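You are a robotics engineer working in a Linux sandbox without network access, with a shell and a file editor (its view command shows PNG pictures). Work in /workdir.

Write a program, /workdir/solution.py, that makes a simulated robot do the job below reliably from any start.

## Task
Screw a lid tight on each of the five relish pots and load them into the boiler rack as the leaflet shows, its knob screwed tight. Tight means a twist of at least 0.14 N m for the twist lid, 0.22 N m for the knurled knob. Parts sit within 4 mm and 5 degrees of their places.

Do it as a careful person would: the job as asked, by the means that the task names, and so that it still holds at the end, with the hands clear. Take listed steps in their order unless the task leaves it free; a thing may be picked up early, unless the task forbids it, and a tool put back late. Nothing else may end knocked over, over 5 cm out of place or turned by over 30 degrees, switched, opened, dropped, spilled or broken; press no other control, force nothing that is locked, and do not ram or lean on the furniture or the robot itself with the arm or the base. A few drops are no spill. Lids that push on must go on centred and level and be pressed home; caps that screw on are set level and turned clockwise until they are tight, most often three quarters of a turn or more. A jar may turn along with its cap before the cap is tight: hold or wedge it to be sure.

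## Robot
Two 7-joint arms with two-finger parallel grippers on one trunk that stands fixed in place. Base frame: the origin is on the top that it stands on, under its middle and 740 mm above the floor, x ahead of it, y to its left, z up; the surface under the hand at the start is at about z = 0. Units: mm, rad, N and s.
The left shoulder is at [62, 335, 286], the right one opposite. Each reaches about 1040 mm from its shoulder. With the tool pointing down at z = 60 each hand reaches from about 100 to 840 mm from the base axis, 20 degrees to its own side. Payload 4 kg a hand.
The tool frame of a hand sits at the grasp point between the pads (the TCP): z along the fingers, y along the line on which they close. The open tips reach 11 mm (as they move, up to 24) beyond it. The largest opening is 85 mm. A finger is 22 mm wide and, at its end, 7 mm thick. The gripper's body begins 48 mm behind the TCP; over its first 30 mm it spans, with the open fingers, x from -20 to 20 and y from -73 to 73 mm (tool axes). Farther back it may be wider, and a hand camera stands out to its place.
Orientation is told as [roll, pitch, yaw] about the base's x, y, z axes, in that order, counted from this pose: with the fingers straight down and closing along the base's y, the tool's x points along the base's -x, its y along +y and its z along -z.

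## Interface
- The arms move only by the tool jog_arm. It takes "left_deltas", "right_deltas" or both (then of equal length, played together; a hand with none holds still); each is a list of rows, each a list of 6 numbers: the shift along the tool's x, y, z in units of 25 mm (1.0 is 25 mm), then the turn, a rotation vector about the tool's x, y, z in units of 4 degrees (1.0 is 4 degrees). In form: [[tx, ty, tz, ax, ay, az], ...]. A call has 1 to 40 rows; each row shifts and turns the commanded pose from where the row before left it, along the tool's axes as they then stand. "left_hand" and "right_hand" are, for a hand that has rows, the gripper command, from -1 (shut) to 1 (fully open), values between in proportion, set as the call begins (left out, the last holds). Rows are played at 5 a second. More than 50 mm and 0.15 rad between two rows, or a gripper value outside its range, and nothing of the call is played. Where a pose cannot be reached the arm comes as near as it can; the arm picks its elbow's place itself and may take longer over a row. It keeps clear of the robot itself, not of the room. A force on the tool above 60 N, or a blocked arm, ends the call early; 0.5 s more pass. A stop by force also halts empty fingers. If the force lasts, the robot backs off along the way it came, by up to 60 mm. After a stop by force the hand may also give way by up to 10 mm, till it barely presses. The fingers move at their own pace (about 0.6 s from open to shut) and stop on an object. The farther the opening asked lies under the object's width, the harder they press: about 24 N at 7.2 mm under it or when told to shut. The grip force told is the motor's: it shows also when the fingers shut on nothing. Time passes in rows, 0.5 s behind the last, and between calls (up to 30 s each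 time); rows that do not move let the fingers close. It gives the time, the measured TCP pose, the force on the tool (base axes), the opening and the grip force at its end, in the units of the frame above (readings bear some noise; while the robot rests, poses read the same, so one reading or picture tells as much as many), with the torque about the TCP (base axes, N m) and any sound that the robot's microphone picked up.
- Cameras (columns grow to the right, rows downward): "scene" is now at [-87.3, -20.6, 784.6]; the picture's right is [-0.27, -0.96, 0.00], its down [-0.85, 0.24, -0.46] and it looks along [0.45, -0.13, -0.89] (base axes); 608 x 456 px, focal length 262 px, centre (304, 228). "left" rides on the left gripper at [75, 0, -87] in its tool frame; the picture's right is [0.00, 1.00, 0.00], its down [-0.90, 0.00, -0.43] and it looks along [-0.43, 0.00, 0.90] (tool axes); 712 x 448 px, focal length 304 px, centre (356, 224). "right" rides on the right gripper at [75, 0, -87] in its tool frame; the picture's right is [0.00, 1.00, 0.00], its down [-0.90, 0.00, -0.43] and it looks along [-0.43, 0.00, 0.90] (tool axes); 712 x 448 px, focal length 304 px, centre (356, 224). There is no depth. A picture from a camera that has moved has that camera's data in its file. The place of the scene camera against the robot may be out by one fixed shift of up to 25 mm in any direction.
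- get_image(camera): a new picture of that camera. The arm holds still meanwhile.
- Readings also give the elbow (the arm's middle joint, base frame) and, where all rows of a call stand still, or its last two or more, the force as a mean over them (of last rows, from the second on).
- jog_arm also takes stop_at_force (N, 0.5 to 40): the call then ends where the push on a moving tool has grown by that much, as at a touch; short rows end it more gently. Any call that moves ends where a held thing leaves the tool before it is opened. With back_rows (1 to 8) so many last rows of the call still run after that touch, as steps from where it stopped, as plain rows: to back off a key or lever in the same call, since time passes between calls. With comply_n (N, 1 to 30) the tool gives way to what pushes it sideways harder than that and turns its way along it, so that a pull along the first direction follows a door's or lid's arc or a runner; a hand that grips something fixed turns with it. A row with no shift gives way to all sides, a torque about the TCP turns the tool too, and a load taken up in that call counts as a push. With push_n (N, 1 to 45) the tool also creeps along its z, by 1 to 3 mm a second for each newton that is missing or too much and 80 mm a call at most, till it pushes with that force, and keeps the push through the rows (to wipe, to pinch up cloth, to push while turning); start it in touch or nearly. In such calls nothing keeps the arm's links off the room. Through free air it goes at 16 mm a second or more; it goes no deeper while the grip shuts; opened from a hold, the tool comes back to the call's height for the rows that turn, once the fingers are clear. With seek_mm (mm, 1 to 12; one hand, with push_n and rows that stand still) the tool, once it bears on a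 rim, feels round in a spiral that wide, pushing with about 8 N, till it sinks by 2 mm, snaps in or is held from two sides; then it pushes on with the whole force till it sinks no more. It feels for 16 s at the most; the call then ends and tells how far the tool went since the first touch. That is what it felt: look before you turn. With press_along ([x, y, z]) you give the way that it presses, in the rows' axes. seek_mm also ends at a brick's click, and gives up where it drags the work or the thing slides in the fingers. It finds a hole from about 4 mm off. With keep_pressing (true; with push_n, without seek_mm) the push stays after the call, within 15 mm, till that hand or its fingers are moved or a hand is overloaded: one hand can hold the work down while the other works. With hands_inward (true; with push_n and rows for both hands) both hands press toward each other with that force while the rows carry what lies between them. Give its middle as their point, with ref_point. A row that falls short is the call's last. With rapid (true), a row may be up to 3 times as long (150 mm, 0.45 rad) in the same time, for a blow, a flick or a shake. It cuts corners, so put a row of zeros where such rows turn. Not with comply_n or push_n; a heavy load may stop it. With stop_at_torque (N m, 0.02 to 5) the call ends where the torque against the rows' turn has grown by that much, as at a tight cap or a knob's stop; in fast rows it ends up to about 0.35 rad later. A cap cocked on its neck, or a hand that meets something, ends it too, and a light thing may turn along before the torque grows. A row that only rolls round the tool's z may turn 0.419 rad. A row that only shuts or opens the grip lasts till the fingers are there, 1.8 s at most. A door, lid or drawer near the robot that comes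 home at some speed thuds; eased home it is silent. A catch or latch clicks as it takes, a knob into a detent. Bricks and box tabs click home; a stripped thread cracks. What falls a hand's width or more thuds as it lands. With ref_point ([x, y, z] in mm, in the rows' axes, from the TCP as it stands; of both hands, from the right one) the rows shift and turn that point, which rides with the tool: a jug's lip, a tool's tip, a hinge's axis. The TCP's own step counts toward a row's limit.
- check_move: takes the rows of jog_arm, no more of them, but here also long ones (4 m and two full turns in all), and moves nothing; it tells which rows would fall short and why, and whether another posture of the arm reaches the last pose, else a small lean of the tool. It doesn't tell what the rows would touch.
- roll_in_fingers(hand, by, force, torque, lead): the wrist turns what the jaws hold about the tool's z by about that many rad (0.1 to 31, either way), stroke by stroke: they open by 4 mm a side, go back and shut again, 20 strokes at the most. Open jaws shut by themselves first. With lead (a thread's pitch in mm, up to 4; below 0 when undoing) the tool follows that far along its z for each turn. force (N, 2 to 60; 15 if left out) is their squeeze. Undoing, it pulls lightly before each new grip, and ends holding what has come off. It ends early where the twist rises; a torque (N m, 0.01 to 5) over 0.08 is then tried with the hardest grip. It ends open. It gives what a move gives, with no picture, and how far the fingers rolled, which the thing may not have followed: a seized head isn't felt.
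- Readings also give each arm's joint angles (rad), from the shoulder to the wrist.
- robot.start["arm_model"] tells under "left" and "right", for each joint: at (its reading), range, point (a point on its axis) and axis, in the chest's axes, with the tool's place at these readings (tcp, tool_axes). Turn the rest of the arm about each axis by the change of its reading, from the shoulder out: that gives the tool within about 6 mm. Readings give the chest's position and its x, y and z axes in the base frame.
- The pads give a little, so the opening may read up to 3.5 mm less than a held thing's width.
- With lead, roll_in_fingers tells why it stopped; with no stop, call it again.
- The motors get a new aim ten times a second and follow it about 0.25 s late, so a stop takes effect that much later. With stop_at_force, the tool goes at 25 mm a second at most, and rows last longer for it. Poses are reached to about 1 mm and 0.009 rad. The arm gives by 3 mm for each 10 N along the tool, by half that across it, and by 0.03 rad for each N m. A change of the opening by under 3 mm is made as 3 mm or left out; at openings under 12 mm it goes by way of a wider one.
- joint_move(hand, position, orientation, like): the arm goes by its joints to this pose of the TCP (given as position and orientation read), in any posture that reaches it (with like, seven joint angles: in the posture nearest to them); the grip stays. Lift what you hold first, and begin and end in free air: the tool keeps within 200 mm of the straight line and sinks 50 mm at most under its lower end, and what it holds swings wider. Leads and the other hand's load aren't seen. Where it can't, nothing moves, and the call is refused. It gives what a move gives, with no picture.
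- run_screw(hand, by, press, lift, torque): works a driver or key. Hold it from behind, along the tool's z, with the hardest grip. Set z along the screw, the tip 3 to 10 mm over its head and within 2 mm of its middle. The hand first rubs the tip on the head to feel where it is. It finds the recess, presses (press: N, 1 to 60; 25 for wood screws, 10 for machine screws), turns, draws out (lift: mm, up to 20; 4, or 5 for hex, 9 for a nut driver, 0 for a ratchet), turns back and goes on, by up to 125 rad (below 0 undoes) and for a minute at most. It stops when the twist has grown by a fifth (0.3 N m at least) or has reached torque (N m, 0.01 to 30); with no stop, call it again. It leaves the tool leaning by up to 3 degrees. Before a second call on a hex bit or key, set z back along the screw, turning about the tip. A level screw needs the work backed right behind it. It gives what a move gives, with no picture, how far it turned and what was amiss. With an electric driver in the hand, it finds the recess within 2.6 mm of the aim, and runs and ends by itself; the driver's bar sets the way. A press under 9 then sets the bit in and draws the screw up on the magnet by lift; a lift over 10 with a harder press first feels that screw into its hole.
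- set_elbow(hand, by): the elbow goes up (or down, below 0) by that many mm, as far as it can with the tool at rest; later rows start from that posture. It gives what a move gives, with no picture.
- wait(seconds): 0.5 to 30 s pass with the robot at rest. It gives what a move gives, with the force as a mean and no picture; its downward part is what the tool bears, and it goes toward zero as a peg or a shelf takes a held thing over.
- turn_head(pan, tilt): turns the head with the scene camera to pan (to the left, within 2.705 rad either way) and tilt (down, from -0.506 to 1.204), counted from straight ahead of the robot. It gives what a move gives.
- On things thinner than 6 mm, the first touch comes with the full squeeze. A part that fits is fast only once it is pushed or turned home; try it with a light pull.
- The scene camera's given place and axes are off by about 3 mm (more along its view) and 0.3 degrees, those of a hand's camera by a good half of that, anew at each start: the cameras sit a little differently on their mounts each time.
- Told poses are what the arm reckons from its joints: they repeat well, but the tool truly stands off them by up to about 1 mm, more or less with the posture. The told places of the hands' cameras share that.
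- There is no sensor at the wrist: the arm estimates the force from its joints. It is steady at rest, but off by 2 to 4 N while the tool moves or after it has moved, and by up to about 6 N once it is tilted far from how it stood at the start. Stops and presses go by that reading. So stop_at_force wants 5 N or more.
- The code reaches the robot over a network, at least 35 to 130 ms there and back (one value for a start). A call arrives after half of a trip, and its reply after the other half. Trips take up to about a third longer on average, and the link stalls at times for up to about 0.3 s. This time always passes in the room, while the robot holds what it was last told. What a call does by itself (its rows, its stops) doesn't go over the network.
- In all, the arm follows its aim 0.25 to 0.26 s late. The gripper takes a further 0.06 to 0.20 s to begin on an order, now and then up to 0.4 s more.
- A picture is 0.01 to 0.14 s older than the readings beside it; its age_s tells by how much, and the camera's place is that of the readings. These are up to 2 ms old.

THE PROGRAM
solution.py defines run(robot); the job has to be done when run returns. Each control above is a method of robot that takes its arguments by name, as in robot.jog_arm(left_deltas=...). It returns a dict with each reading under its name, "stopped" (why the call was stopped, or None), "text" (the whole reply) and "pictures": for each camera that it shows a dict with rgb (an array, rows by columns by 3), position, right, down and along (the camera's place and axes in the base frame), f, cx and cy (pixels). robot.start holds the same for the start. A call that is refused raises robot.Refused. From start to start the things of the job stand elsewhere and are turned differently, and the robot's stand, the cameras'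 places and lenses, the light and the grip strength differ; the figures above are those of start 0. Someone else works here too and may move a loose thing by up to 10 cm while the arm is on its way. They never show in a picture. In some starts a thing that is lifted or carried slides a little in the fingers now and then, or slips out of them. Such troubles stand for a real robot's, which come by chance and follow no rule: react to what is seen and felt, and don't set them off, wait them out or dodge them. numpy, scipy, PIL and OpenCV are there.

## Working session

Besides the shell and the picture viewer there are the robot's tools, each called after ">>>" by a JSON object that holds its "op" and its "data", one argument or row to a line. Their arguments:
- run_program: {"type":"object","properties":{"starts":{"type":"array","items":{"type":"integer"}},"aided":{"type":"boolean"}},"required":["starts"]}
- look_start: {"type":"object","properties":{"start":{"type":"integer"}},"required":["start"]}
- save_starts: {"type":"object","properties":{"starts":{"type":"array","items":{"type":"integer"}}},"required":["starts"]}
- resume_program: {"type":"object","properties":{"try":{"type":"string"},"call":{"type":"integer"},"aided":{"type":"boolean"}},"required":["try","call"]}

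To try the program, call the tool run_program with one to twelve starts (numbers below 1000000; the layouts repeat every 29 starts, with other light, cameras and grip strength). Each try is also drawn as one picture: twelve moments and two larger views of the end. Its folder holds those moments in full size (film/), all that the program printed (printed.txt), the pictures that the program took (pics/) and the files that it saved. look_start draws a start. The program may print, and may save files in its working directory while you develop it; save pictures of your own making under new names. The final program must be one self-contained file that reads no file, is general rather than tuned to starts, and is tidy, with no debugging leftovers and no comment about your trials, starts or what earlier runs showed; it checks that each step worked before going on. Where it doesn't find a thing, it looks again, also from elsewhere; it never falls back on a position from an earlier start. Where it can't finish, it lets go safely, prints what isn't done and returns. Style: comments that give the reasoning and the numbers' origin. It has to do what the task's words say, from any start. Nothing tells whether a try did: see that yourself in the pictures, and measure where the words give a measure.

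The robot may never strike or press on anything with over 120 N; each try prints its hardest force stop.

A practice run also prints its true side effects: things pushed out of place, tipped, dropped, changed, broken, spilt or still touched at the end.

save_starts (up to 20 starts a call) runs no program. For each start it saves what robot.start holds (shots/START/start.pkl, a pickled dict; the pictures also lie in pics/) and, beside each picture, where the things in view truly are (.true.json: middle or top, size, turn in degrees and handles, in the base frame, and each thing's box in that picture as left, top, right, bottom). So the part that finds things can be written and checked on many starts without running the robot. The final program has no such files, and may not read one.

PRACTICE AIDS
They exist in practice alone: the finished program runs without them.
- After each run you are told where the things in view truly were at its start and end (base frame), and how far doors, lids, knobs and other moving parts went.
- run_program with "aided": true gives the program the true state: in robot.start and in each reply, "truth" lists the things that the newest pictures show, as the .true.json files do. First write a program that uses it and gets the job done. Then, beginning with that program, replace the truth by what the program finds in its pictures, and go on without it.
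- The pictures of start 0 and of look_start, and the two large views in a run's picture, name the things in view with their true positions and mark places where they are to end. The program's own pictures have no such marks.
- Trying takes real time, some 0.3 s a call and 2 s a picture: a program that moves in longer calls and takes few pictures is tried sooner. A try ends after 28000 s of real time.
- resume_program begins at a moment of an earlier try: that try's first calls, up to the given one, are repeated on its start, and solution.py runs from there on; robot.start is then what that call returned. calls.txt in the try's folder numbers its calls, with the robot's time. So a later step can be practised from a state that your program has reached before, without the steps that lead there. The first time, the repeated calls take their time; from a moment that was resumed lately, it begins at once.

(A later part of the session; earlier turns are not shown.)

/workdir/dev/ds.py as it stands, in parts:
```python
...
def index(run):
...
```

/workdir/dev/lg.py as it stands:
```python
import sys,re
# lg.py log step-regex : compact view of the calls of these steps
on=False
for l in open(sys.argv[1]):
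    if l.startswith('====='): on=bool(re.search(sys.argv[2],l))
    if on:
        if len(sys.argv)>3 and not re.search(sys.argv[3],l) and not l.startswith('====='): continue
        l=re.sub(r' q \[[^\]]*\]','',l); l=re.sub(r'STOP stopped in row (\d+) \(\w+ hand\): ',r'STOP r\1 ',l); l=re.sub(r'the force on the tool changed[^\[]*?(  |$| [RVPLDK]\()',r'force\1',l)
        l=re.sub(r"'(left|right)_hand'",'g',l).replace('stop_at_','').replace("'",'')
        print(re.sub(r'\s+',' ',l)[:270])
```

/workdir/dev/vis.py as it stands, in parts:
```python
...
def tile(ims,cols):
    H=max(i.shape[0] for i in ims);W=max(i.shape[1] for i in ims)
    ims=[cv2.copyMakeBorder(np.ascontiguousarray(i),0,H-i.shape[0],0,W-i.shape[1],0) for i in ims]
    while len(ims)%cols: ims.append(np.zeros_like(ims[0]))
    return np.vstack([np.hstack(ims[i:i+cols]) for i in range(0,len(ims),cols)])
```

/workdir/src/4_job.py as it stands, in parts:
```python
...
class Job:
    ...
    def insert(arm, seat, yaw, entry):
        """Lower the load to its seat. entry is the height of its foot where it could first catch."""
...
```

```bash
cd /workdir && n=$(grep -n ">>> setting the pots" runs/024_start11/log.txt | head -1 | cut -d: -f1); sed -n "$((n-16)),$((n+42))p" runs/024_start11/log.txt | sed '1i =====' > /tmp/l.txt; python dev/lg.py /tmp/l.txt "." | cut -c1-210; echo; n=$(grep -n ">>> putting" runs/024_start0/log.txt | head -1 | cut -d: -f1); sed -n "$((n-28)),$((n+18))p" runs/024_start0/log.txt | sed '1i =====' > /tmp/l.txt; python dev/lg.py /tmp/l.txt "." | cut -c1-230
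```

```text
===== 
295 PIC right set_pot/seat_pot/leave/look_at_rack/look 
 RACK True [0.38, 0.38] moved [0.2, 0.2] err [-0.7, 0.1, 0.0] yaw -89.0 tilt 0.0 
 MEAS pot True like 1.02 moved [-1.0, 0.1] err [-1.6, -0.6, 0.0] yaw 18.0 tilt 0.0 
===== setting the pots call 295 real 837 cpu 41 
297 520.0 r ot/fetch/pick/travel/park/take_way dz-216 a-10 [404.6, -489.4, 400.7] F [0.6, 0.9, -1.0] Tz 0.04 w 62.2 0.0 
299 524.2 l set_pot/fetch/pick/travel/take_way dz217 a66 [252.8, 161.8, 180.9] F [0.3, -1.3, -0.7] Tz -0.18 w 85.1 0.0 
300 PIC left set_pot/fetch/pick/look 
 MEAS pot True like 1.56 moved [0.2, 2.2] err [0.8, 1.2, 0.0] yaw 7.0 tilt 0.0 
301 526.2 l set_pot/fetch/pick/go dz79 a0 {g: 0.65} [254.3, 162.9, 102.6] F [-0.2, -0.6, -0.4] Tz 0.11 w 70.3 0.1 P(253,162,0 y7 t0) 
302 527.4 l set_pot/fetch/pick/go dz0 a0 [254.2, 162.9, 101.8] F [0.1, -0.9, -0.1] Tz 0.18 w 70.3 0.0 P(253,162,0 y7 t0) 
303 PIC left set_pot/fetch/pick/look 
 MEAS pot True like 1.86 moved [0.2, -0.1] err [1.0, 1.1, 0.0] yaw 7.0 tilt 0.0 
304 530.9 l set_pot/fetch/pick/take_hold/feel dz49 a0 {force: 7} [254.1, 162.9, 53.0] F [-0.5, -0.1, -0.4] Tz 0.14 w 70.3 0.1 P(253,162,0 y7 t0) 
305 532.4 l set_pot/fetch/pick/take_hold/grip dz0 a0 {g: -1.0} [254.0, 162.7, 53.3] F [-0.5, -0.3, -0.1] Tz 0.05 w 54.0 19.8 P(254,163,0 y7 t0) 
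306 534.0 l set_pot/fetch/pick/go dz-15 a0 [254.2, 163.3, 68.3] F [-0.3, -0.5, -3.8] Tz 0.02 w 54.0 19.8 P(254,163,15 y7 t0) 
308 536.1 l pot/seat_pot/bring/travel/take_way dz-122 a102 [253.8, 163.9, 175.4] F [0.2, -0.7, -1.6] Tz 0.03 w 0.0 15.9 STOP r5 the held thing left the tool; the commanded pose is now the measured one 
>>> setting the pots: the left arm stopped in row 5 (left hand): the held thing left the tool; the commanded pose is now the measured one 
===== clearing up call 308 real 875 cpu 42 
309 537.3 l recover/grip dz0 a0 {g: -0.81} [253.8, 164.0, 175.3] F [0.1, -0.8, -1.5] Tz 0.03 w 8.1 0.0 
310 538.6 l recover/go dz-10 a-0 [253.5, 164.4, 184.9] F [-1.0, -1.2, -1.5] Tz -0.01 w 8.1 0.0 
311 540.4 l recover/grip dz0 a0 {g: 1.0} [253.5, 164.4, 184.7] F [-0.9, -1.2, -1.6] Tz 0.0 w 84.7 0.0 
312 PIC left recover/look 
314 544.1 l recover/take_stock/travel/take_way dz-15 a23 [264.4, -98.3, 200.3] F [0.3, -0.6, -0.6] Tz 0.1 w 84.7 0.0 
315 PIC left recover/take_stock/look_at_rack/look 
 RACK True [0.44, 0.44] moved [0.6, 1.7] err [-0.1, 1.8, 0.0] yaw -89.0 tilt 0.0 
 MEAS closed pot False like 0.00 moved [0.0, 0.0] err [-0.1, 1.4, 0.0] yaw 17.0 tilt 0.0 
 MEAS closed pot False like 0.00 moved [0.0, 0.0] err [-0.1, 0.1, 0.0] yaw -39.0 tilt 0.0 
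 MEAS closed pot False like 0.00 moved [0.0, 0.0] err [-0.0, 1.0, 0.0] yaw 18.0 tilt 0.0 
 MEAS pot False like 0.00 moved [0.0, 0.0] err [-1.6, 66.8, 0.0] yaw 18.0 tilt 0.0 
 MEAS closed pot False like 0.01 moved [0.0, 0.0] err [-1.6, 66.8, 0.0] yaw 18.0 tilt 0.0 
 MEAS pot False like 0.00 moved [0.0, 0.0] err [37.3, 55.6, 0.0] yaw 17.0 tilt 0.0 
 MEAS closed pot False like 0.00 moved [0.0, 0.0] err [37.3, 55.6, 0.0] yaw 17.0 tilt 0.0 
 MEAS disc False like 0.03 moved [0.0, 0.0] err [-44.1, -399.2, 75.0] yaw -94.0 tilt 0.0 
===== setting the pots call 315 real 888 cpu 43 
317 548.2 l set_pot/fetch/pick/travel/take_way dz17 a-24 [250.1, 167.3, 183.2] F [0.4, -1.0, -0.8] Tz 0.02 w 84.7 0.2 
318 PIC left set_pot/fetch/pick/look 
 MEAS pot True like 1.54 moved [0.0, 0.0] err [0.5, 1.2, 0.0] yaw 7.0 tilt 0.0 
319 550.4 l set_pot/fetch/pick/go dz81 a0 {g: 0.65} [250.8, 167.2, 102.6] F [0.5, -0.6, -0.7] Tz 0.03 w 69.9 0.1 P(250,166,0 y7 t0) 
320 PIC left set_pot/fetch/pick/look 
 MEAS pot True like 1.86 moved [0.2, -0.1] err [0.8, 1.1, 0.0] yaw 7.0 tilt 0.0 
321 554.2 l set_pot/fetch/pick/take_hold/feel dz49 a0 {force: 7} [250.8, 167.3, 52.5] F [0.4, -1.2, -1.0] Tz 0.05 w 69.9 0.0 P(250,166,0 y7 t0) 
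322 556.1 l set_pot/fetch/pick/take_hold/grip dz0 a0 {g: -1.0} [250.8, 167.0, 52.8] F [-0.1, -1.0, -1.4] Tz -0.15 w 54.0 19.4 P(251,167,0 y7 t0) 
323 557.7 l set_pot/fetch/pick/go dz-15 a0 [250.5, 167.2, 68.3] F [-0.2, -0.8, -2.9] Tz 0.05 w 54.0 19.3 P(251,167,15 y7 t0) 
325 563.5 l pot/seat_pot/bring/travel/take_way dz-122 a102 [308.6, -63.0, 189.5] F [-0.3, -1.1, -3.1] Tz -0.02 w 53.6 19.0 
326 PIC left set_pot/seat_pot/bring/look_at_rack/look 
 LOAD pot True slid [0.0, 0.0, 0.0] err [0.9, 0.4, 0.7] yaw -92.0 tilt 0.0 
 RACK True [0.41, 0.41] moved [0.6, 0.0] err [0.5, 1.8, 0.0] yaw -89.0 tilt 0.0 
327 565.7 l set_pot/seat_pot/insert/go dz97 a0 [309.2, -62.4, 92.5] F [0.3, -0.5, -2.3] Tz 0.03 w 53.6 19.0 P(309,-62,39 y-92 t0) 
328 566.9 l set_pot/seat_pot/insert/go dz-0 a0 [309.2, -62.4, 92.4] F [0.4, -0.5, -2.4] Tz 0.02 w 53.6 19.3 P(309,-62,39 y-92 t0) 
329 568.1 l set_pot/seat_pot/insert/go dz-0 a0 [309.2, -62.4, 92.4] F [0.5, -0.6, -2.4] Tz 0.03 w 53.6 19.3 P(309,-62,39 y-92 t0) 
330 569.3 l set_pot/seat_pot/insert/go dz-0 a0 [309.2, -62.4, 92.7] F [0.3, -0.5, -2.8] Tz 0.01 w 53.6 19.1 P(309,-62,39 y-92 t0) 
331 574.5 l set_pot/seat_pot/insert/feel dz39 a-0 {force: 7} [309.5, -63.0, 57.8] F [0.1, -1.0, -2.8] Tz 0.25 w 53.6 19.4 STOP r20 force P(310,-63,4 y-92 t0) 
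332 575.7 l set_pot/seat_pot/leave/let_go/grip dz0 a0 {g: 0.46} [309.6, -63.1, 57.9] F [0.2, -1.2, -0.6] Tz 0.13 w 62.2 0.0 P(310,-63,4 y-92 t0) 
333 577.7 l set_pot/seat_pot/leave/go dz-127 a0 [309.4, -62.6, 185.5] F [-0.1, -0.2, -0.9] Tz -0.01 w 62.2 0.0 
334 PIC left set_pot/seat_pot/leave/look_at_rack/look 
 RACK True [0.45, 0.45] moved [0.0, -0.2] err [0.5, 1.6, 0.0] yaw -89.0 tilt 0.0 
 MEAS pot True like 2.12 moved [0.5, 0.1] err [0.5, 0.8, -0.0] yaw -92.0 tilt 0.0 
===== setting the pots call 334 real 956 cpu 44 
336 585.0 l ot/fetch/pick/travel/park/take_way dz-215 a-168 [401.6, 491.5, 399.2] F [0.8, -0.9, -2.4] Tz 0.02 w 62.2 0.1 

===== 
255 474.5 l tighten_lid/go dz0 a-0 [368.2, -251.4, 182.1] F [-1.0, -0.2, -3.3] Tz 0.28 other [-0.6, -0.7, -1.9] 0.01 w 85.3 0.1 P(372,-258,161 y-79 t0) L(372,-258,220 y-112 t0) 
256 475.7 l tighten_lid/go dz0 a-0 [369.5, -251.6, 183.0] F [-0.2, 0.2, -3.7] Tz 0.17 other [-0.7, -0.7, -1.9] 0.0 w 85.3 0.1 P(372,-258,161 y-79 t0) L(372,-258,220 y-112 t0) 
257 477.6 l tighten_lid/twist_lid/grip dz0 a0 {g: -1.0} [368.5, -251.7, 183.0] F [0.4, -1.9, -4.4] Tz 0.2 other [0.8, -0.2, -1.4] -0.09 w 53.7 23.6 P(372,-258,161 y-79 t0) L(372,-258,220 y-112 t0) 
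258 479.0 r tighten_lid/twist_lid/spin dz0 a12 [371.8, -257.1, 234.6] F [0.8, 0.3, -4.2] Tz 0.18 other [-1.4, -0.9, -2.3] 0.2 w 51.6 23.4 P(372,-258,161 y-79 t0) L(372,-258,220 y-124 t0) 
259 479.8 r tighten_lid/twist_lid/spin dz0 a3 [372.0, -257.3, 234.5] F [1.9, 0.0, -3.0] Tz 0.19 other [-1.5, -1.5, -3.0] 0.11 w 51.6 23.8 P(372,-259,161 y-79 t0) L(372,-258,220 y-127 t0) 
260 480.6 r tighten_lid/twist_lid/spin dz0 a3 [371.7, -257.0, 234.3] F [2.3, -0.3, -3.1] Tz 0.32 other [-0.6, 0.3, -2.8] -0.16 w 51.6 23.9 P(372,-258,161 y-79 t1) L(372,-258,220 y-130 t1) 
261 481.4 r tighten_lid/twist_lid/spin dz0 a3 [371.4, -257.3, 234.2] F [3.3, 0.2, -3.4] Tz 0.43 other [-2.1, -0.3, -2.2] -0.02 w 51.6 23.3 P(372,-259,161 y-79 t1) L(372,-258,220 y-133 t1) 
262 482.2 r tighten_lid/twist_lid/spin dz0 a3 [371.7, -257.2, 234.2] F [2.3, 0.6, -3.1] Tz 0.41 other [-2.2, -0.8, -3.0] 0.03 w 51.6 23.6 P(372,-258,161 y-79 t0) L(372,-258,220 y-136 t1) 
263 483.0 r tighten_lid/twist_lid/spin dz0 a3 [371.4, -256.8, 234.4] F [2.4, 0.6, -3.7] Tz 0.55 other [-3.0, -1.6, -1.6] -0.1 w 51.6 23.5 P(372,-258,161 y-80 t1) L(371,-258,220 y-138 t1) 
264 483.8 r tighten_lid/twist_lid/spin dz0 a3 [371.4, -256.4, 234.4] F [1.6, 0.1, -2.7] Tz 0.84 other [-1.7, -1.6, -3.3] -0.37 w 51.6 23.7 P(372,-259,161 y-80 t0) L(372,-259,220 y-138 t0) 
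265 485.2 l tighten_lid/grip dz0 a0 {g: 1.0} [369.3, -252.2, 182.6] F [1.6, -0.8, -4.1] Tz 0.21 other [0.0, 0.4, -1.5] 0.15 w 85.3 0.0 P(372,-259,161 y-81 t0) L(372,-259,220 y-140 t0) 
266 486.9 l tighten_lid/go dz-85 a0 [329.6, -177.9, 190.6] F [2.4, 0.2, -3.2] Tz 0.11 other [-0.1, 0.4, -1.5] 0.15 w 85.3 0.0 P(340,-196,4 y65 t0) 
268 493.3 l tighten_lid/park/take_way dz-233 a-58 [403.9, 491.2, 399.8] F [0.1, -0.1, -2.2] Tz -0.17 other [0.0, 0.3, -1.5] 0.14 w 85.3 0.1 
===== putting a closed pot back call 268 real 954 cpu 26 
270 496.7 r seat_pot/bring/travel/take_way dz24 a-25 [279.3, -105.4, 210.6] F [1.0, -1.1, -1.6] Tz 0.11 w 51.6 23.6 
271 PIC right seat_pot/bring/look_at_rack/look 
 LOAD closed pot True slid [0.0, 0.0, 0.0] err [-1.5, 1.5, -0.2] yaw -57.0 tilt 0.0 
 RACK True [0.38, 0.38] moved [-0.2, -0.2] err [0.4, 1.7, 0.0] yaw 90.0 tilt 0.0 
272 498.9 r seat_pot/insert/go dz96 a-0 [278.8, -105.8, 114.0] F [0.5, -0.8, -2.1] Tz 0.16 w 51.6 23.5 P(280,-108,40 y-56 t0) L(280,-108,100 y-114 t0) 
273 500.1 r seat_pot/insert/go dz0 a-0 [278.8, -105.8, 114.0] F [0.5, -0.8, -2.2] Tz 0.16 w 51.6 23.5 P(280,-108,41 y-56 t0) L(280,-108,100 y-114 t0) 
274 501.3 r seat_pot/insert/go dz0 a-0 [278.8, -105.8, 114.0] F [0.4, -0.9, -2.1] Tz 0.16 w 51.6 23.7 P(280,-108,41 y-56 t0) L(280,-108,100 y-114 t0) 
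275 502.5 r seat_pot/insert/go dz0 a-0 [278.7, -107.2, 113.5] F [0.7, -0.7, -1.0] Tz 0.12 w 51.6 24.0 P(280,-109,40 y-56 t0) L(280,-109,99 y-114 t0) 
276 507.4 r seat_pot/insert/feel dz39 a0 {force: 7} [278.2, -107.1, 77.4] F [0.7, 0.6, -1.1] Tz 0.22 w 51.6 24.1 STOP r20 force P(279,-109,4 y-56 t0) L(279,-109,63 y-114 t0) 
277 508.6 r seat_pot/leave/let_go/grip dz0 a0 {g: 0.41} [278.2, -106.9, 77.5] F [0.5, 0.9, 0.8] Tz 0.16 w 60.8 0.1 P(279,-108,4 y-56 t0) L(279,-108,63 y-114 t0) 
278 510.4 r seat_pot/leave/go dz-108 a-0 [278.0, -107.1, 184.7] F [0.1, 1.2, 0.5] Tz 0.19 w 60.8 0.1 
279 PIC right seat_pot/leave/look_at_rack/look 
 RACK True [0.38, 0.38] moved [0.2, -0.2] err [0.6, 1.5, 0.0] yaw 90.0 tilt 0.0 
 MEAS closed pot True like 0.91 moved [7.4, 1.5] err [6.9, 2.3, -0.0] yaw -56.0 tilt 0.0 
>>> putting a closed pot back: the closed pot does not show in its place 
===== clearing up call 279 real 992 cpu 26 
280 511.8 r recover/grip dz0 a0 {g: 1.0} [278.0, -107.1, 184.7] F [0.0, 1.2, 0.4] Tz 0.19 w 85.3 0.0 
281 PIC right recover/look 
283 516.7 r er/take_stock/travel/park/take_way dz-216 a-12 [404.1, -490.2, 400.8] F [0.0, -0.5, -0.1] Tz 0.02 w 85.3 0.0 
285 522.5 l recover/take_stock/travel/take_way dz200 a86 [323.7, -140.2, 199.8] F [0.1, -0.5, -0.9] Tz -0.09 w 85.3 0.0 
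286 PIC left recover/take_stock/look_at_rack/look 
 RACK True [0.42, 0.42] moved [-0.2, -3.4] err [0.4, -1.9, 0.0] yaw 90.0 tilt 0.0 
 MEAS pot False like 0.00 moved [0.0, 0.0] err [-0.0, -2.7, -0.0] yaw -151.0 tilt 0.0 
 MEAS pot False like 0.00 moved [0.0, 0.0] err [-0.7, -2.8, -0.0] yaw -56.0 tilt 0.0 
 MEAS closed pot True like 1.85 moved [-0.4, 1.8] err [-1.1, -1.0, -0.0] yaw -56.0 tilt 0.0 
 MEAS closed pot False like 0.00 moved [0.0, 0.0] err [-0.0, -2.6, -0.0] yaw -133.0 tilt 0.0 
 MEAS closed pot False like 0.00 moved [0.0, 0.0] err [0.5, -1.2, -0.0] yaw 65.0 tilt 0.0 
 MEAS closed pot False like 0.00 moved [0.0, 0.0] err [-0.6, -3.1, -0.0] yaw 67.0 tilt 0.0 
 MEAS disc False like -0.02 moved [0.0, 0.0] err [79.4, -412.9, 75.0] yaw 6.0 tilt 0.0 
===== lifting a pot to tighten its lid call 286 real 1012 cpu 27 
288 525.5 l lift_out/travel/take_way dz10 a-23 {g: 0.41} [278.2, -109.0, 190.0] F [0.3, 0.4, -2.2] Tz -0.14 w 60.5 0.1 
289 PIC left lift_out/look_at_rack/look 
 RACK True [0.4, 0.4] moved [-0.4, -0.2] err [0.0, -2.1, 0.0] yaw 90.0 tilt 0.0 
```

```bash
cd /workdir && ls runs/024_start27/pics | sed -n '1,12p;50,62p' | tr '\n' ' '; cat dev/ev.py | head -40; python - <<'EOF'
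import sys; sys.path.insert(0,'dev')
from ev import *
R=index('runs/024_start27')
ims=[cv2.imread([r for r in R if r['n']==n][0]['file']) for n in (369,372)]
R0=index('runs/024_start0')
ims.append(cv2.imread([r for r in R0 if r['n']==279][0]['file']))
ims.append(cv2.imread([r for r in R if r['cam']=='left'][1]['file']))
cv2.imwrite('v/a.png',vis.tile(ims,2))
EOF
```

```text
000_left.json 000_left.png 000_right.json 000_right.png 000_scene.json 000_scene.png 008_scene.json 008_scene.png 010_scene.json 010_scene.png 012_scene.json 012_scene.png 099_left.png 106_left.json 106_left.png 112_left.json 112_left.png 115_left.json 115_left.png 119_left.json 119_left.png 127_left.json 127_left.png 134_left.json 134_left.png """common for evaluation: replays logged pictures through Eyes"""
import sys,types,re,time,warnings; sys.path.insert(0,'/workdir/dev')
from ds import *; import vis
S=types.ModuleType('S'); sys.modules['S']=S
exec(''.join(open('/workdir/src/'+f).read() for f in ['1_model.py','2_eyes.py','3_room.py']),S.__dict__)
from S import *
from scipy.spatial.transform import Rotation
NAMES={'boiler rack':RACK,'ring divider':DIVIDER,'relish pot':POT,'twist lid':LID,'clamp disc':DISC,'knurled knob':KNOB}
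BYNAME={k.name:k for k in (*KINDS,CLOSED_POT)}
def true_things(truth):
    out=[]
    for t in truth:
        if t['name'] in NAMES:
            k=NAMES[t['name']]; foot=np.array([*t['centre'][:2],t['foot_top_z'][0]],float); a=radians(t['yaw'])
            if k is DIVIDER: a-=pi/2; foot-=6.3*heading(a)
            out.append(Thing(k,foot,a)); out[-1].tilt=t['tilt']
    return out
def axes_of(r): return Rotation.from_euler('xyz',r['read']['orientation']).as_matrix()@np.diag([-1.,1,-1])
class Replay:
    def __init__(s,run):
        s.R=index(run); s.readings={}
        for h,sd in(('left',1),('right',-1)):
            az=-sd*radians(10); s.readings.update({h+'_position':[60+380*cos(az),330*sd+380*sin(az),400],h+'_orientation':[0,0,wrap(az+pi)],h+'_grip_width':85,h+'_joint angles':[0]*7})
        s.arms=[Arm(s,'left'),Arm(s,'right')]; s.room=Room(s.arms); s.eyes=Eyes(s,s.room)
    def call(s,name,**k):
        if name=='get_image': c=picture(s.r); s.rgb=c['rgb']; return dict(pictures={k['camera']:c})
    def pic(s,r):
        s.r=r
        if r['cam']=='scene': p=s.eyes.from_head(0)
        else:
            for k,v in r['read'].items(): s.readings[r['cam']+'_'+k]=v
            s.arm=arm=s.arms[r['cam']=='right']; arm.aim_at,arm.aim_axes=arm.at,arm.axes
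            for a in s.arms: a.load=None
            if r['load']: l=r['load']; arm.load=Load(Thing(BYNAME[l['kind']],np.zeros(3)),np.array(l['offset']),l['lean'],l['angle'])
            p=s.eyes.from_hand(arm)
        p.rgb=s.rgb; return p
    def survey(s):
        P=[s.pic(r) for r in s.R[:7]]; s.eyes.map_room(P[:3],P[3:]); return P
    def calib(s):
        for arm in s.arms:Traceback (most recent call last):
  File "<stdin>", line 3, in <module>
  File "/workdir/dev/ds.py", line 4, in index
    recs=[json.loads(l) for l in open(f'/workdir/runs/{run}/pics.jsonl')]
                                 ~~~~^^^^^^^^^^^^^^^^^^^^^^^^^^^^^^^^^^^
FileNotFoundError: [Errno 2] No such file or directory: '/workdir/runs/runs/024_start27/pics.jsonl'
```

View /workdir/v/a.png

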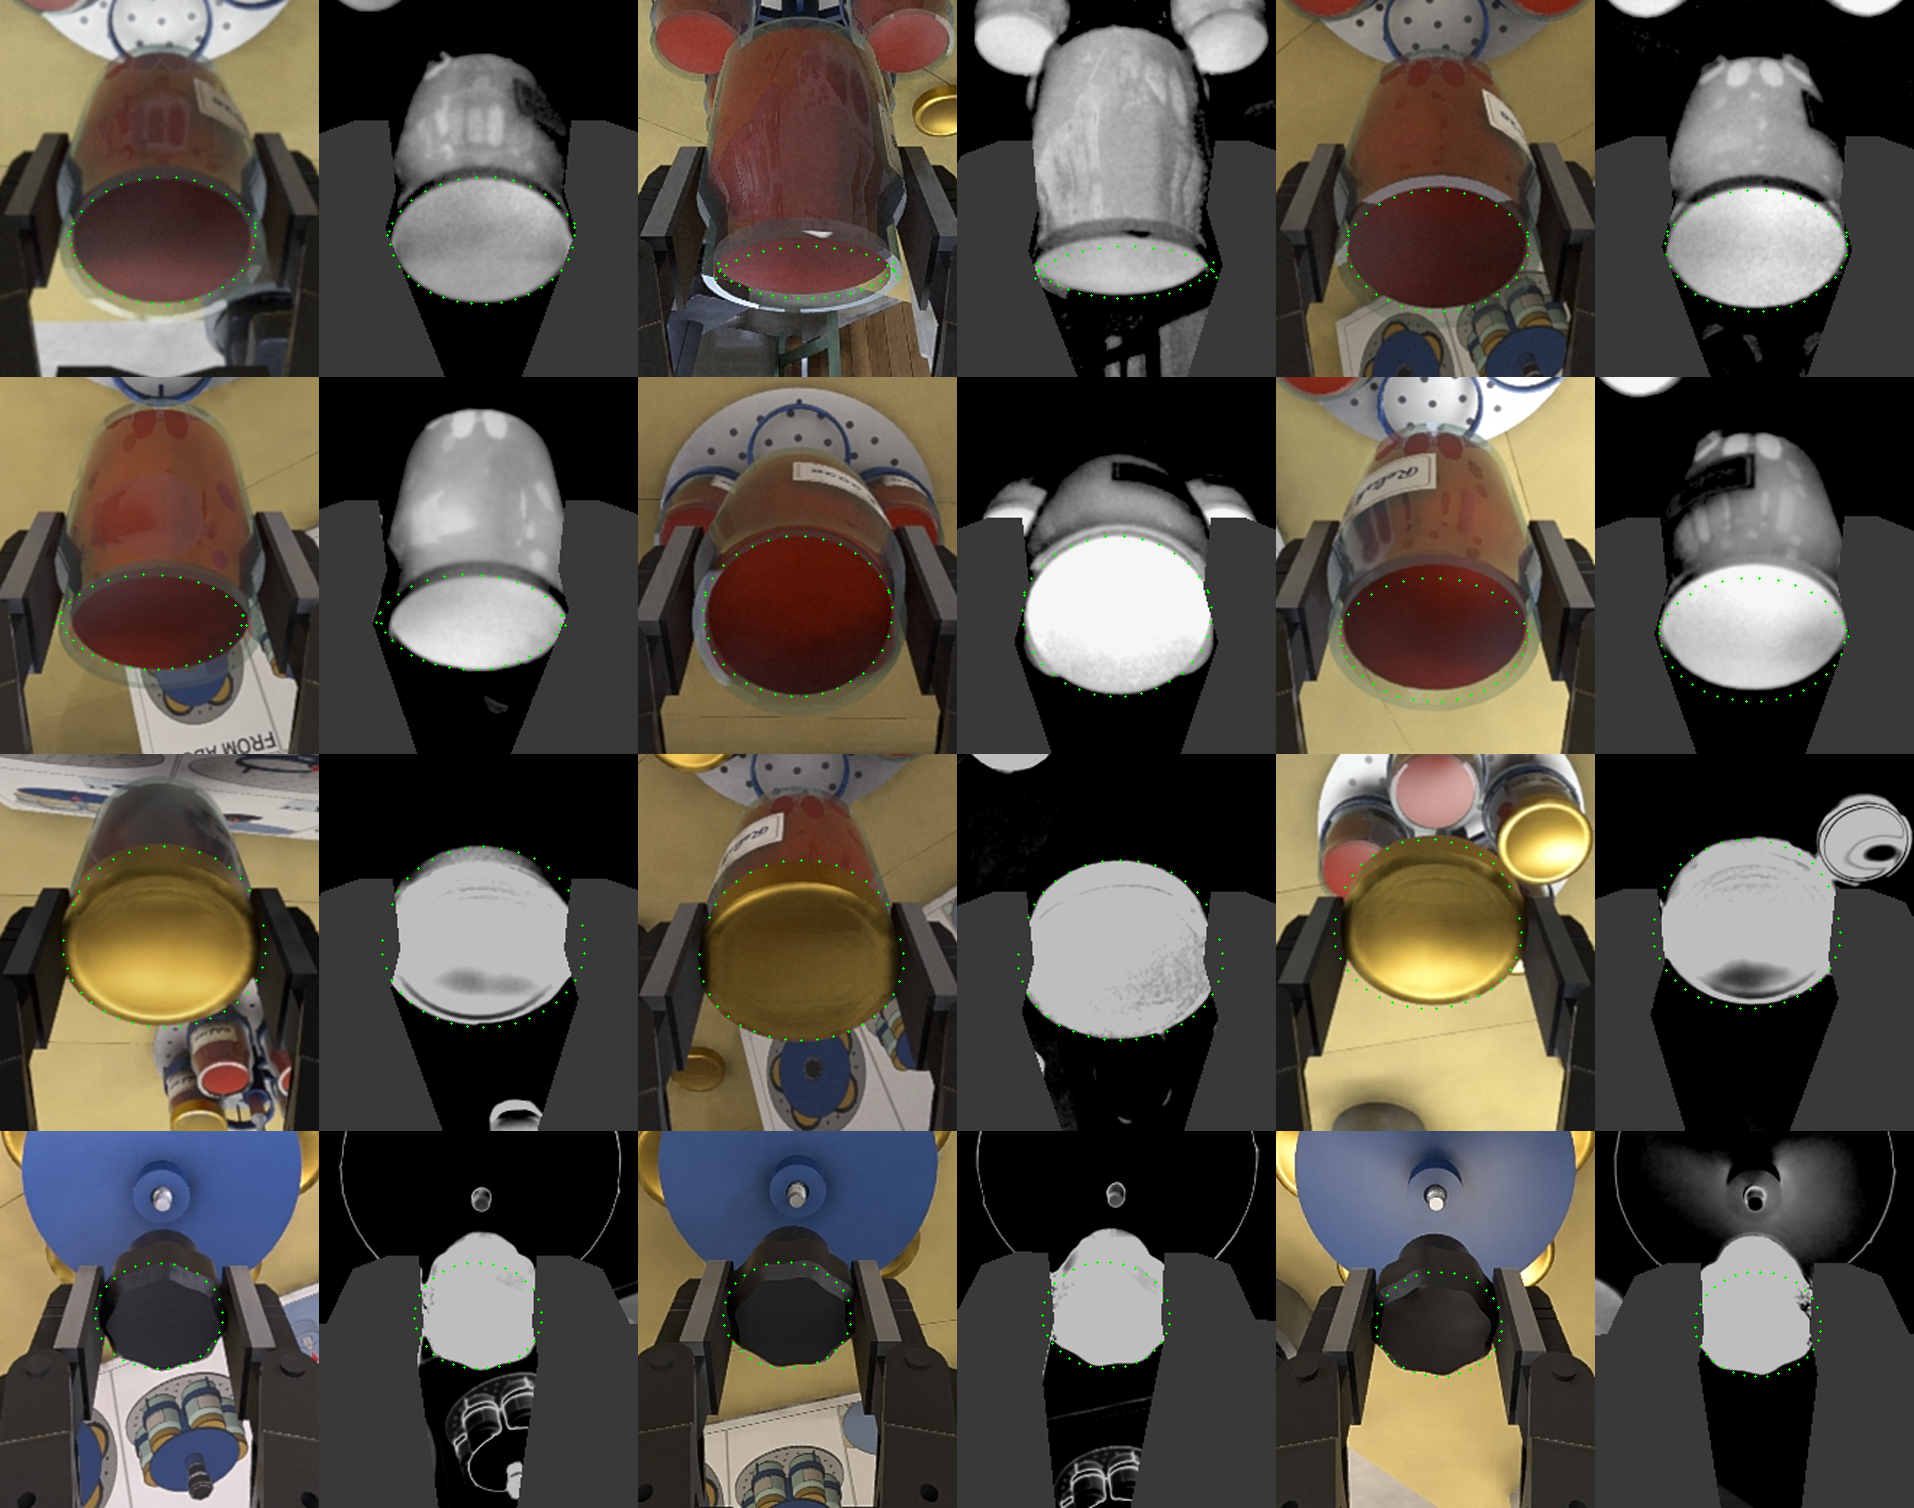

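```bash
cd /workdir && python - <<'EOF'
import sys; sys.path.insert(0,'dev')
from ev import *
R=index('024_start27')
ims=[cv2.imread([r for r in R if r['n']==n][0]['file']) for n in (369,372)]
R0=index('024_start0')
ims.append(cv2.imread([r for r in R0 if r['n']==279][0]['file']))
ims.append(cv2.imread([r for r in R if r['cam']=='left'][1]['file']))
cv2.imwrite('v/a.png',vis.tile(ims,2))
for t in [r for r in R if r['n']==372][0]['truth']:
    if t.get('tilt',0)>5: print(t)
EOF
```

```text
{'name': 'relish pot', 'centre': [312.0, -66.0, 53.0], 'size': [54.0, 54.0, 68.0], 'yaw': -156.0, 'tilt': 26, 'foot_top_z': [6.0, 101.0]}
{'name': 'twist lid', 'centre': [308.0, -79.0, 81.0], 'size': [53.0, 53.0, 11.0], 'yaw': -139.0, 'tilt': 26, 'foot_top_z': [60.0, 102.0]}
```

View /workdir/v/a.png

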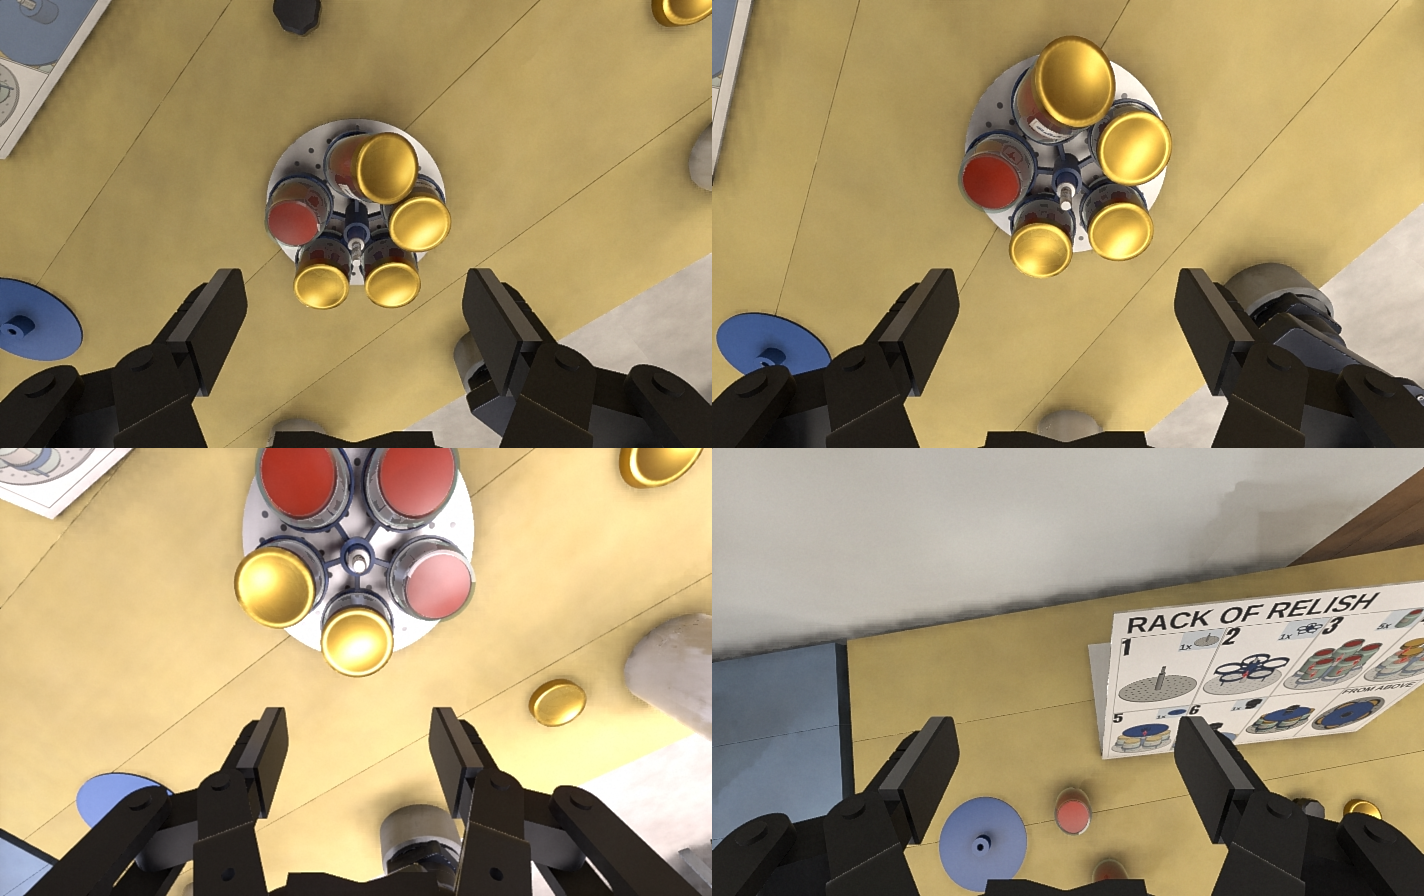

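```bash
cd /workdir && ls runs | tr '\n' ' '; echo; for d in runs/0[01]*; do f=$d/solution.py; [ -f $f ] && echo "$d: $(grep -o 'push_n *= *[a-zA-Z0-9_.]*' $f | sort | uniq -c | tr '\n' ' ' | tr -s ' ')"; done | awk -F: '!s[$2]++' | cut -c1-200; head -c 600 runs/024_start27/calls.txt
```

```text
002_start1 004_start0 005_start0 006_start27 007_start27 008_start27 009_start27 010_start27 011_start0 011_start1 011_start10 011_start11 011_start2 011_start3 011_start4 011_start5 011_start6 011_start7 011_start8 011_start9 012_start27 013_start27 014_start27 015_start27 016_start27 017_start15 018_start10 018_start11 018_start15 018_start27 019_start15 020_start11 021_start0 021_start16 021_start2 021_start20 021_start23 021_start27 021_start5 021_start8 022_start30 022_start32 022_start33 022_start35 022_start36 022_start38 022_start41 022_start42 022_start43 022_start46 022_start47 022_start48 023_start50 023_start51 023_start53 023_start54 023_start55 023_start57 024_start0 024_start10 024_start11 024_start16 024_start2 024_start27 
runs/004_start0: 
runs/009_start27:  1 push_n=10 
runs/010_start27:  2 push_n=N 
runs/013_start27:  2 push_n=5 
runs/014_start27:  1 push_n=5 
runs/016_start27:  2 push_n=25 1 push_n=5 1 push_n=6 1 push_n=force 
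runs/017_start15:  1 push_n=force 
runs/019_start15:  2 push_n=25 1 push_n=force 
1 1.4 s jog_arm
2 3.0 s jog_arm
3 11.2 s joint_move
4 19.4 s joint_move
5 20.9 s turn_head
6 21.1 s get_image
7 23.1 s turn_head
8 23.2 s get_image
9 24.8 s turn_head
10 24.9 s get_image
11 25.1 s get_image
12 27.4 s jog_arm
13 27.5 s get_image
14 29.8 s jog_arm
15 29.9 s get_image
16 32.2 s jog_arm
17 32.3 s get_image
18 34.6 s jog_arm
19 41.3 s check_move
20 44.0 s jog_arm
21 44.2 s check_move
22 49.3 s jog_arm
23 49.5 s get_image
24 50.0 s check_move
25 56.2 s jog_arm
26 56.4 s get_image
27 56.9 s check_move
28 62.3 s jog_arm
29 62.7 s check_move
30 67.1 s jog_arm
31 67.3 s get_image
32 67.
```

```bash
cd /workdir && tail -32 runs/010_start27/solution.py | cut -c1-220; echo ------; cut -c1-200 runs/010_start27/printed.txt | tail -30; echo -----; grep -n -B6 -A6 "push_n=25" runs/019_start15/solution.py | cut -c1-200 | head -50
```

```text
        return [t for t in o['truth'] if t['name']==name]
    def rel(s,h,dz=0,turn=0,n=1,**k):
        o=s.call('jog_arm',**{h+'_deltas':[[0,0,dz/n/25,0,0,turn/n/4]]*n},**k); s.show('rel %s %s %s'%(dz,turn,k),h); return o
def tip(w): return 10.7+0.96*(np.sqrt(57.15**2-(37.6-(85-w)/2)**2)-43)
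def run(robot):
    b=X(robot); h='right'
    pot=np.array([219.,-20])
    def near(c=pot,rad=20):
        T={t['name']:t for t in b.st['truth'] if np.hypot(*(np.array(t['centre'][:2])-c))<rad}
        l,p=T['twist lid'],T['relish pot']
        print('      lid',l['centre'],l['yaw'],l['tilt'],'pot',p['centre'],p['yaw'],'rel',(l['yaw']-p['yaw']+180)%360-180)
    def w(): b.call('wait',seconds=0.5); b.show('wait',h)
    robot.get_image(camera='right')
    w();near()
    b.grip(h,60); w(); near()
    p0,R_0=b.pose(h)
    for N in (10,15,20,25,30,40):
        print('PUSH',N)
        b.rel(h,turn=-30,n=3)
        b.go(h,[219.6,-19.2,85.3])
        b.rel(h,turn=-8,n=2)
        b.rel(h,turn=8,n=3)
        b.grip(h,0,5)
        b.rel(h,n=8,push_n=N)
        for k in range(2):
            b.rel(h,turn=15,n=5,push_n=N); near()
        w();near()
        b.grip(h,60); near()
    robot.get_image(camera=h)
    b.rel(h,dz=-60,n=3)
    for k in range(8): b.rel(h,turn=-15,n=3)
    for k in range(8): b.rel(h,turn=15,n=5)
------
go right [219.6 -19.2  85.3] err [-0.5  0.3 -0.3] [ 0.   -0.11 -0.  ] None t 245.7 F [1.2, 0.0, 1.0] T [0.14, 0.21, 0.24] w 60.7 0.6
   rel 0 -8 {} 247.5 [218.7, -19.2, 85.9] [0.001, 0.004, 2.468] F [0.5, 0.0, -0.2] T [0.32, -0.04, 0.16] w 60.7 0.8  []
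   rel 0 8 {} 248.7 [218.0, -18.9, 85.1] [0.0, 0.001, 2.33] F [0.9, -1.3, 0.1] T [0.33, 0.11, 0.15] w 60.7 0.2  []
   grip 0.0 250.6 [219.1, -18.8, 85.7] [-0.002, 0.002, 2.335] F [2.6, 0.0, -0.6] T [0.18, -0.08, 0.08] w 51.9 42.0  []
   rel 0 0 {'push_n': 40} 252.8 [220.3, -15.6, 75.1] [-0.007, -0.009, 2.335] F [-0.1, -3.1, 40.7] T [0.04, 0.27, 0.17] w 51.7 39.8  []
   rel 0 15 {'push_n': 40} 254.4 [219.8, -16.2, 74.3] [-0.005, -0.011, 2.091] F [0.1, -4.3, 41.7] T [-0.1, -0.04, 0.72] w 51.7 41.0  []
      lid [218.0, -14.0, 68.0] -3.0 0 pot [218.0, -14.0, 38.0] 85.0 rel -88.0
   rel 0 15 {'push_n': 40} 256.1 [218.7, -15.1, 74.5] [-0.002, -0.002, 1.845] F [-2.2, 0.3, 37.7] T [-0.09, 0.01, 1.08] w 51.7 41.1  []
      lid [217.0, -12.0, 69.0] -16.0 0 pot [217.0, -12.0, 38.0] 71.0 rel -87.0
   wait 257.2 [218.7, -14.9, 74.4] [-0.002, -0.002, 1.84] F [-3.1, 0.4, 36.9] T [0.16, -0.33, 0.79] w 51.7 40.9  []
      lid [217.0, -12.0, 69.0] -17.0 0 pot [217.0, -12.0, 38.0] 70.0 rel -87.0
   grip 60.0 259.5 [218.6, -15.3, 74.6] [-0.003, 0.0, 1.843] F [-2.1, -0.4, 0.6] T [0.15, -0.3, 0.01] w 60.7 0.1  []
      lid [217.0, -13.0, 69.0] -16.0 0 pot [217.0, -13.0, 38.0] 71.0 rel -87.0
   rel -60 0 {} 261.1 [218.7, -19.7, 117.8] [-0.004, 0.0, 1.808] F [1.1, -1.0, 0.5] T [0.22, 0.17, 0.13] w 60.7 0.0  []
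   rel 0 -15 {} 262.3 [218.4, -19.2, 118.1] [-0.002, 0.0, 2.07] F [0.5, -0.5, 0.2] T [0.12, 0.08, 0.19] w 60.7 0.0  []
   rel 0 -15 {} 263.6 [218.9, -19.2, 118.0] [0.0, 0.0, 2.33] F [-0.9, -0.3, 0.2] T [0.18, 0.03, 0.23] w 60.7 0.0  []
   rel 0 -15 {} 264.8 [218.4, -19.3, 117.7] [0.002, 0.002, 2.593] F [-0.3, -2.3, 1.6] T [0.41, 0.02, 0.2] w 60.7 0.0  []
   rel 0 -15 {} 266.0 [218.6, -19.2, 118.3] [0.002, 0.002, 2.858] F [-1.3, -1.1, 0.9] T [0.15, -0.13, 0.18] w 60.7 0.0  []
   rel 0 -15 {} 267.2 [218.8, -19.6, 117.9] [0.003, 0.002, 3.117] F [0.5, -1.8, -0.1] T [0.2, 0.12, 0.27] w 60.7 0.0  []
   rel 0 -15 {} 268.5 [218.6, -19.6, 117.5] [0.005, 0.002, -2.902] F [-0.5, -0.6, 1.3] T [0.27, -0.02, 0.3] w 60.7 0.0  []
   rel 0 -15 {} 269.7 [218.0, -18.9, 117.6] [0.003, -0.002, -2.639] F [-1.6, -0.3, 1.3] T [0.22, -0.19, 0.29] w 60.7 0.0  []
   rel 0 -15 {} 270.9 [218.4, -19.1, 117.9] [0.004, -0.001, -2.381] F [-1.6, 1.0, -0.5] T [-0.03, -0.1, 0.14] w 60.7 0.1  []
   rel 0 15 {} 272.6 [218.3, -19.3, 117.5] [0.002, -0.002, -2.644] F [0.9, -0.6, -1.3] T [0.12, 0.01, 0.22] w 60.7 0.0  []
   rel 0 15 {} 274.2 [218.4, -19.2, 117.8] [0.002, -0.003, -2.903] F [0.1, 0.1, -0.8] T [0.06, 0.13, 0.15] w 60.7 0.1  []
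   rel 0 15 {} 276.0 [218.5, -19.1, 118.0] [0.0, -0.004, 3.113] F [-0.9, -1.1, 0.0] T [0.18, -0.04, 0.24] w 60.7 0.2  []
   rel 0 15 {} 277.6 [218.3, -19.7, 118.1] [0.0, -0.004, 2.855] F [-1.5, -0.9, 0.0] T [0.24, -0.21, 0.13] w 60.7 0.0  []
   rel 0 15 {} 279.2 [218.1, -19.1, 118.2] [0.002, 0.0, 2.594] F [-1.2, -1.1, -0.5] T [0.25, 0.08, 0.1] w 60.7 0.1  []
   rel 0 15 {} 281.0 [218.0, -19.6, 118.3] [0.0, -0.001, 2.334] F [-0.3, -0.2, -0.3] T [0.11, -0.05, 0.05] w 60.7 0.0  []
   rel 0 15 {} 282.7 [218.4, -19.6, 118.0] [0.002, 0.004, 2.07] F [0.0, -0.3, 0.1] T [0.17, 0.06, 0.29] w 60.7 0.0  []
   rel 0 15 {} 284.3 [218.6, -19.6, 118.6] [0.002, 0.002, 1.808] F [0.9, -2.2, -0.1] T [0.37, 0.23, 0.22] w 60.7 0.1  []
-----
376-    def show(tag):
377-        o=link.readings
378-        tr=' '.join('%s(%d,%d,%d y%d)'%(t['name'][-4:],*t['centre'][:2],t['foot_top_z'][0],t['yaw']) for t in o['truth'] if apart(t['centre'],a.at)<20 or t['name'] in('ring divider','boiler rack')
379-        print(tag,a.at,a.reading('wrist_force'),a.reading('ft_torque')[2],a.width,round(np.degrees(a.pose.yaw)),tr)
380-    a.press(25); show('press')
381-    for i in range(14):
382:        a.spin(radians(4),radians(2),push_n=25); show(i)
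383:    a.spin(radians(-6),radians(2),push_n=25); show('back')
384-    a.play([[0,0,-0.3,0,0,0]]*3); show('up')
```

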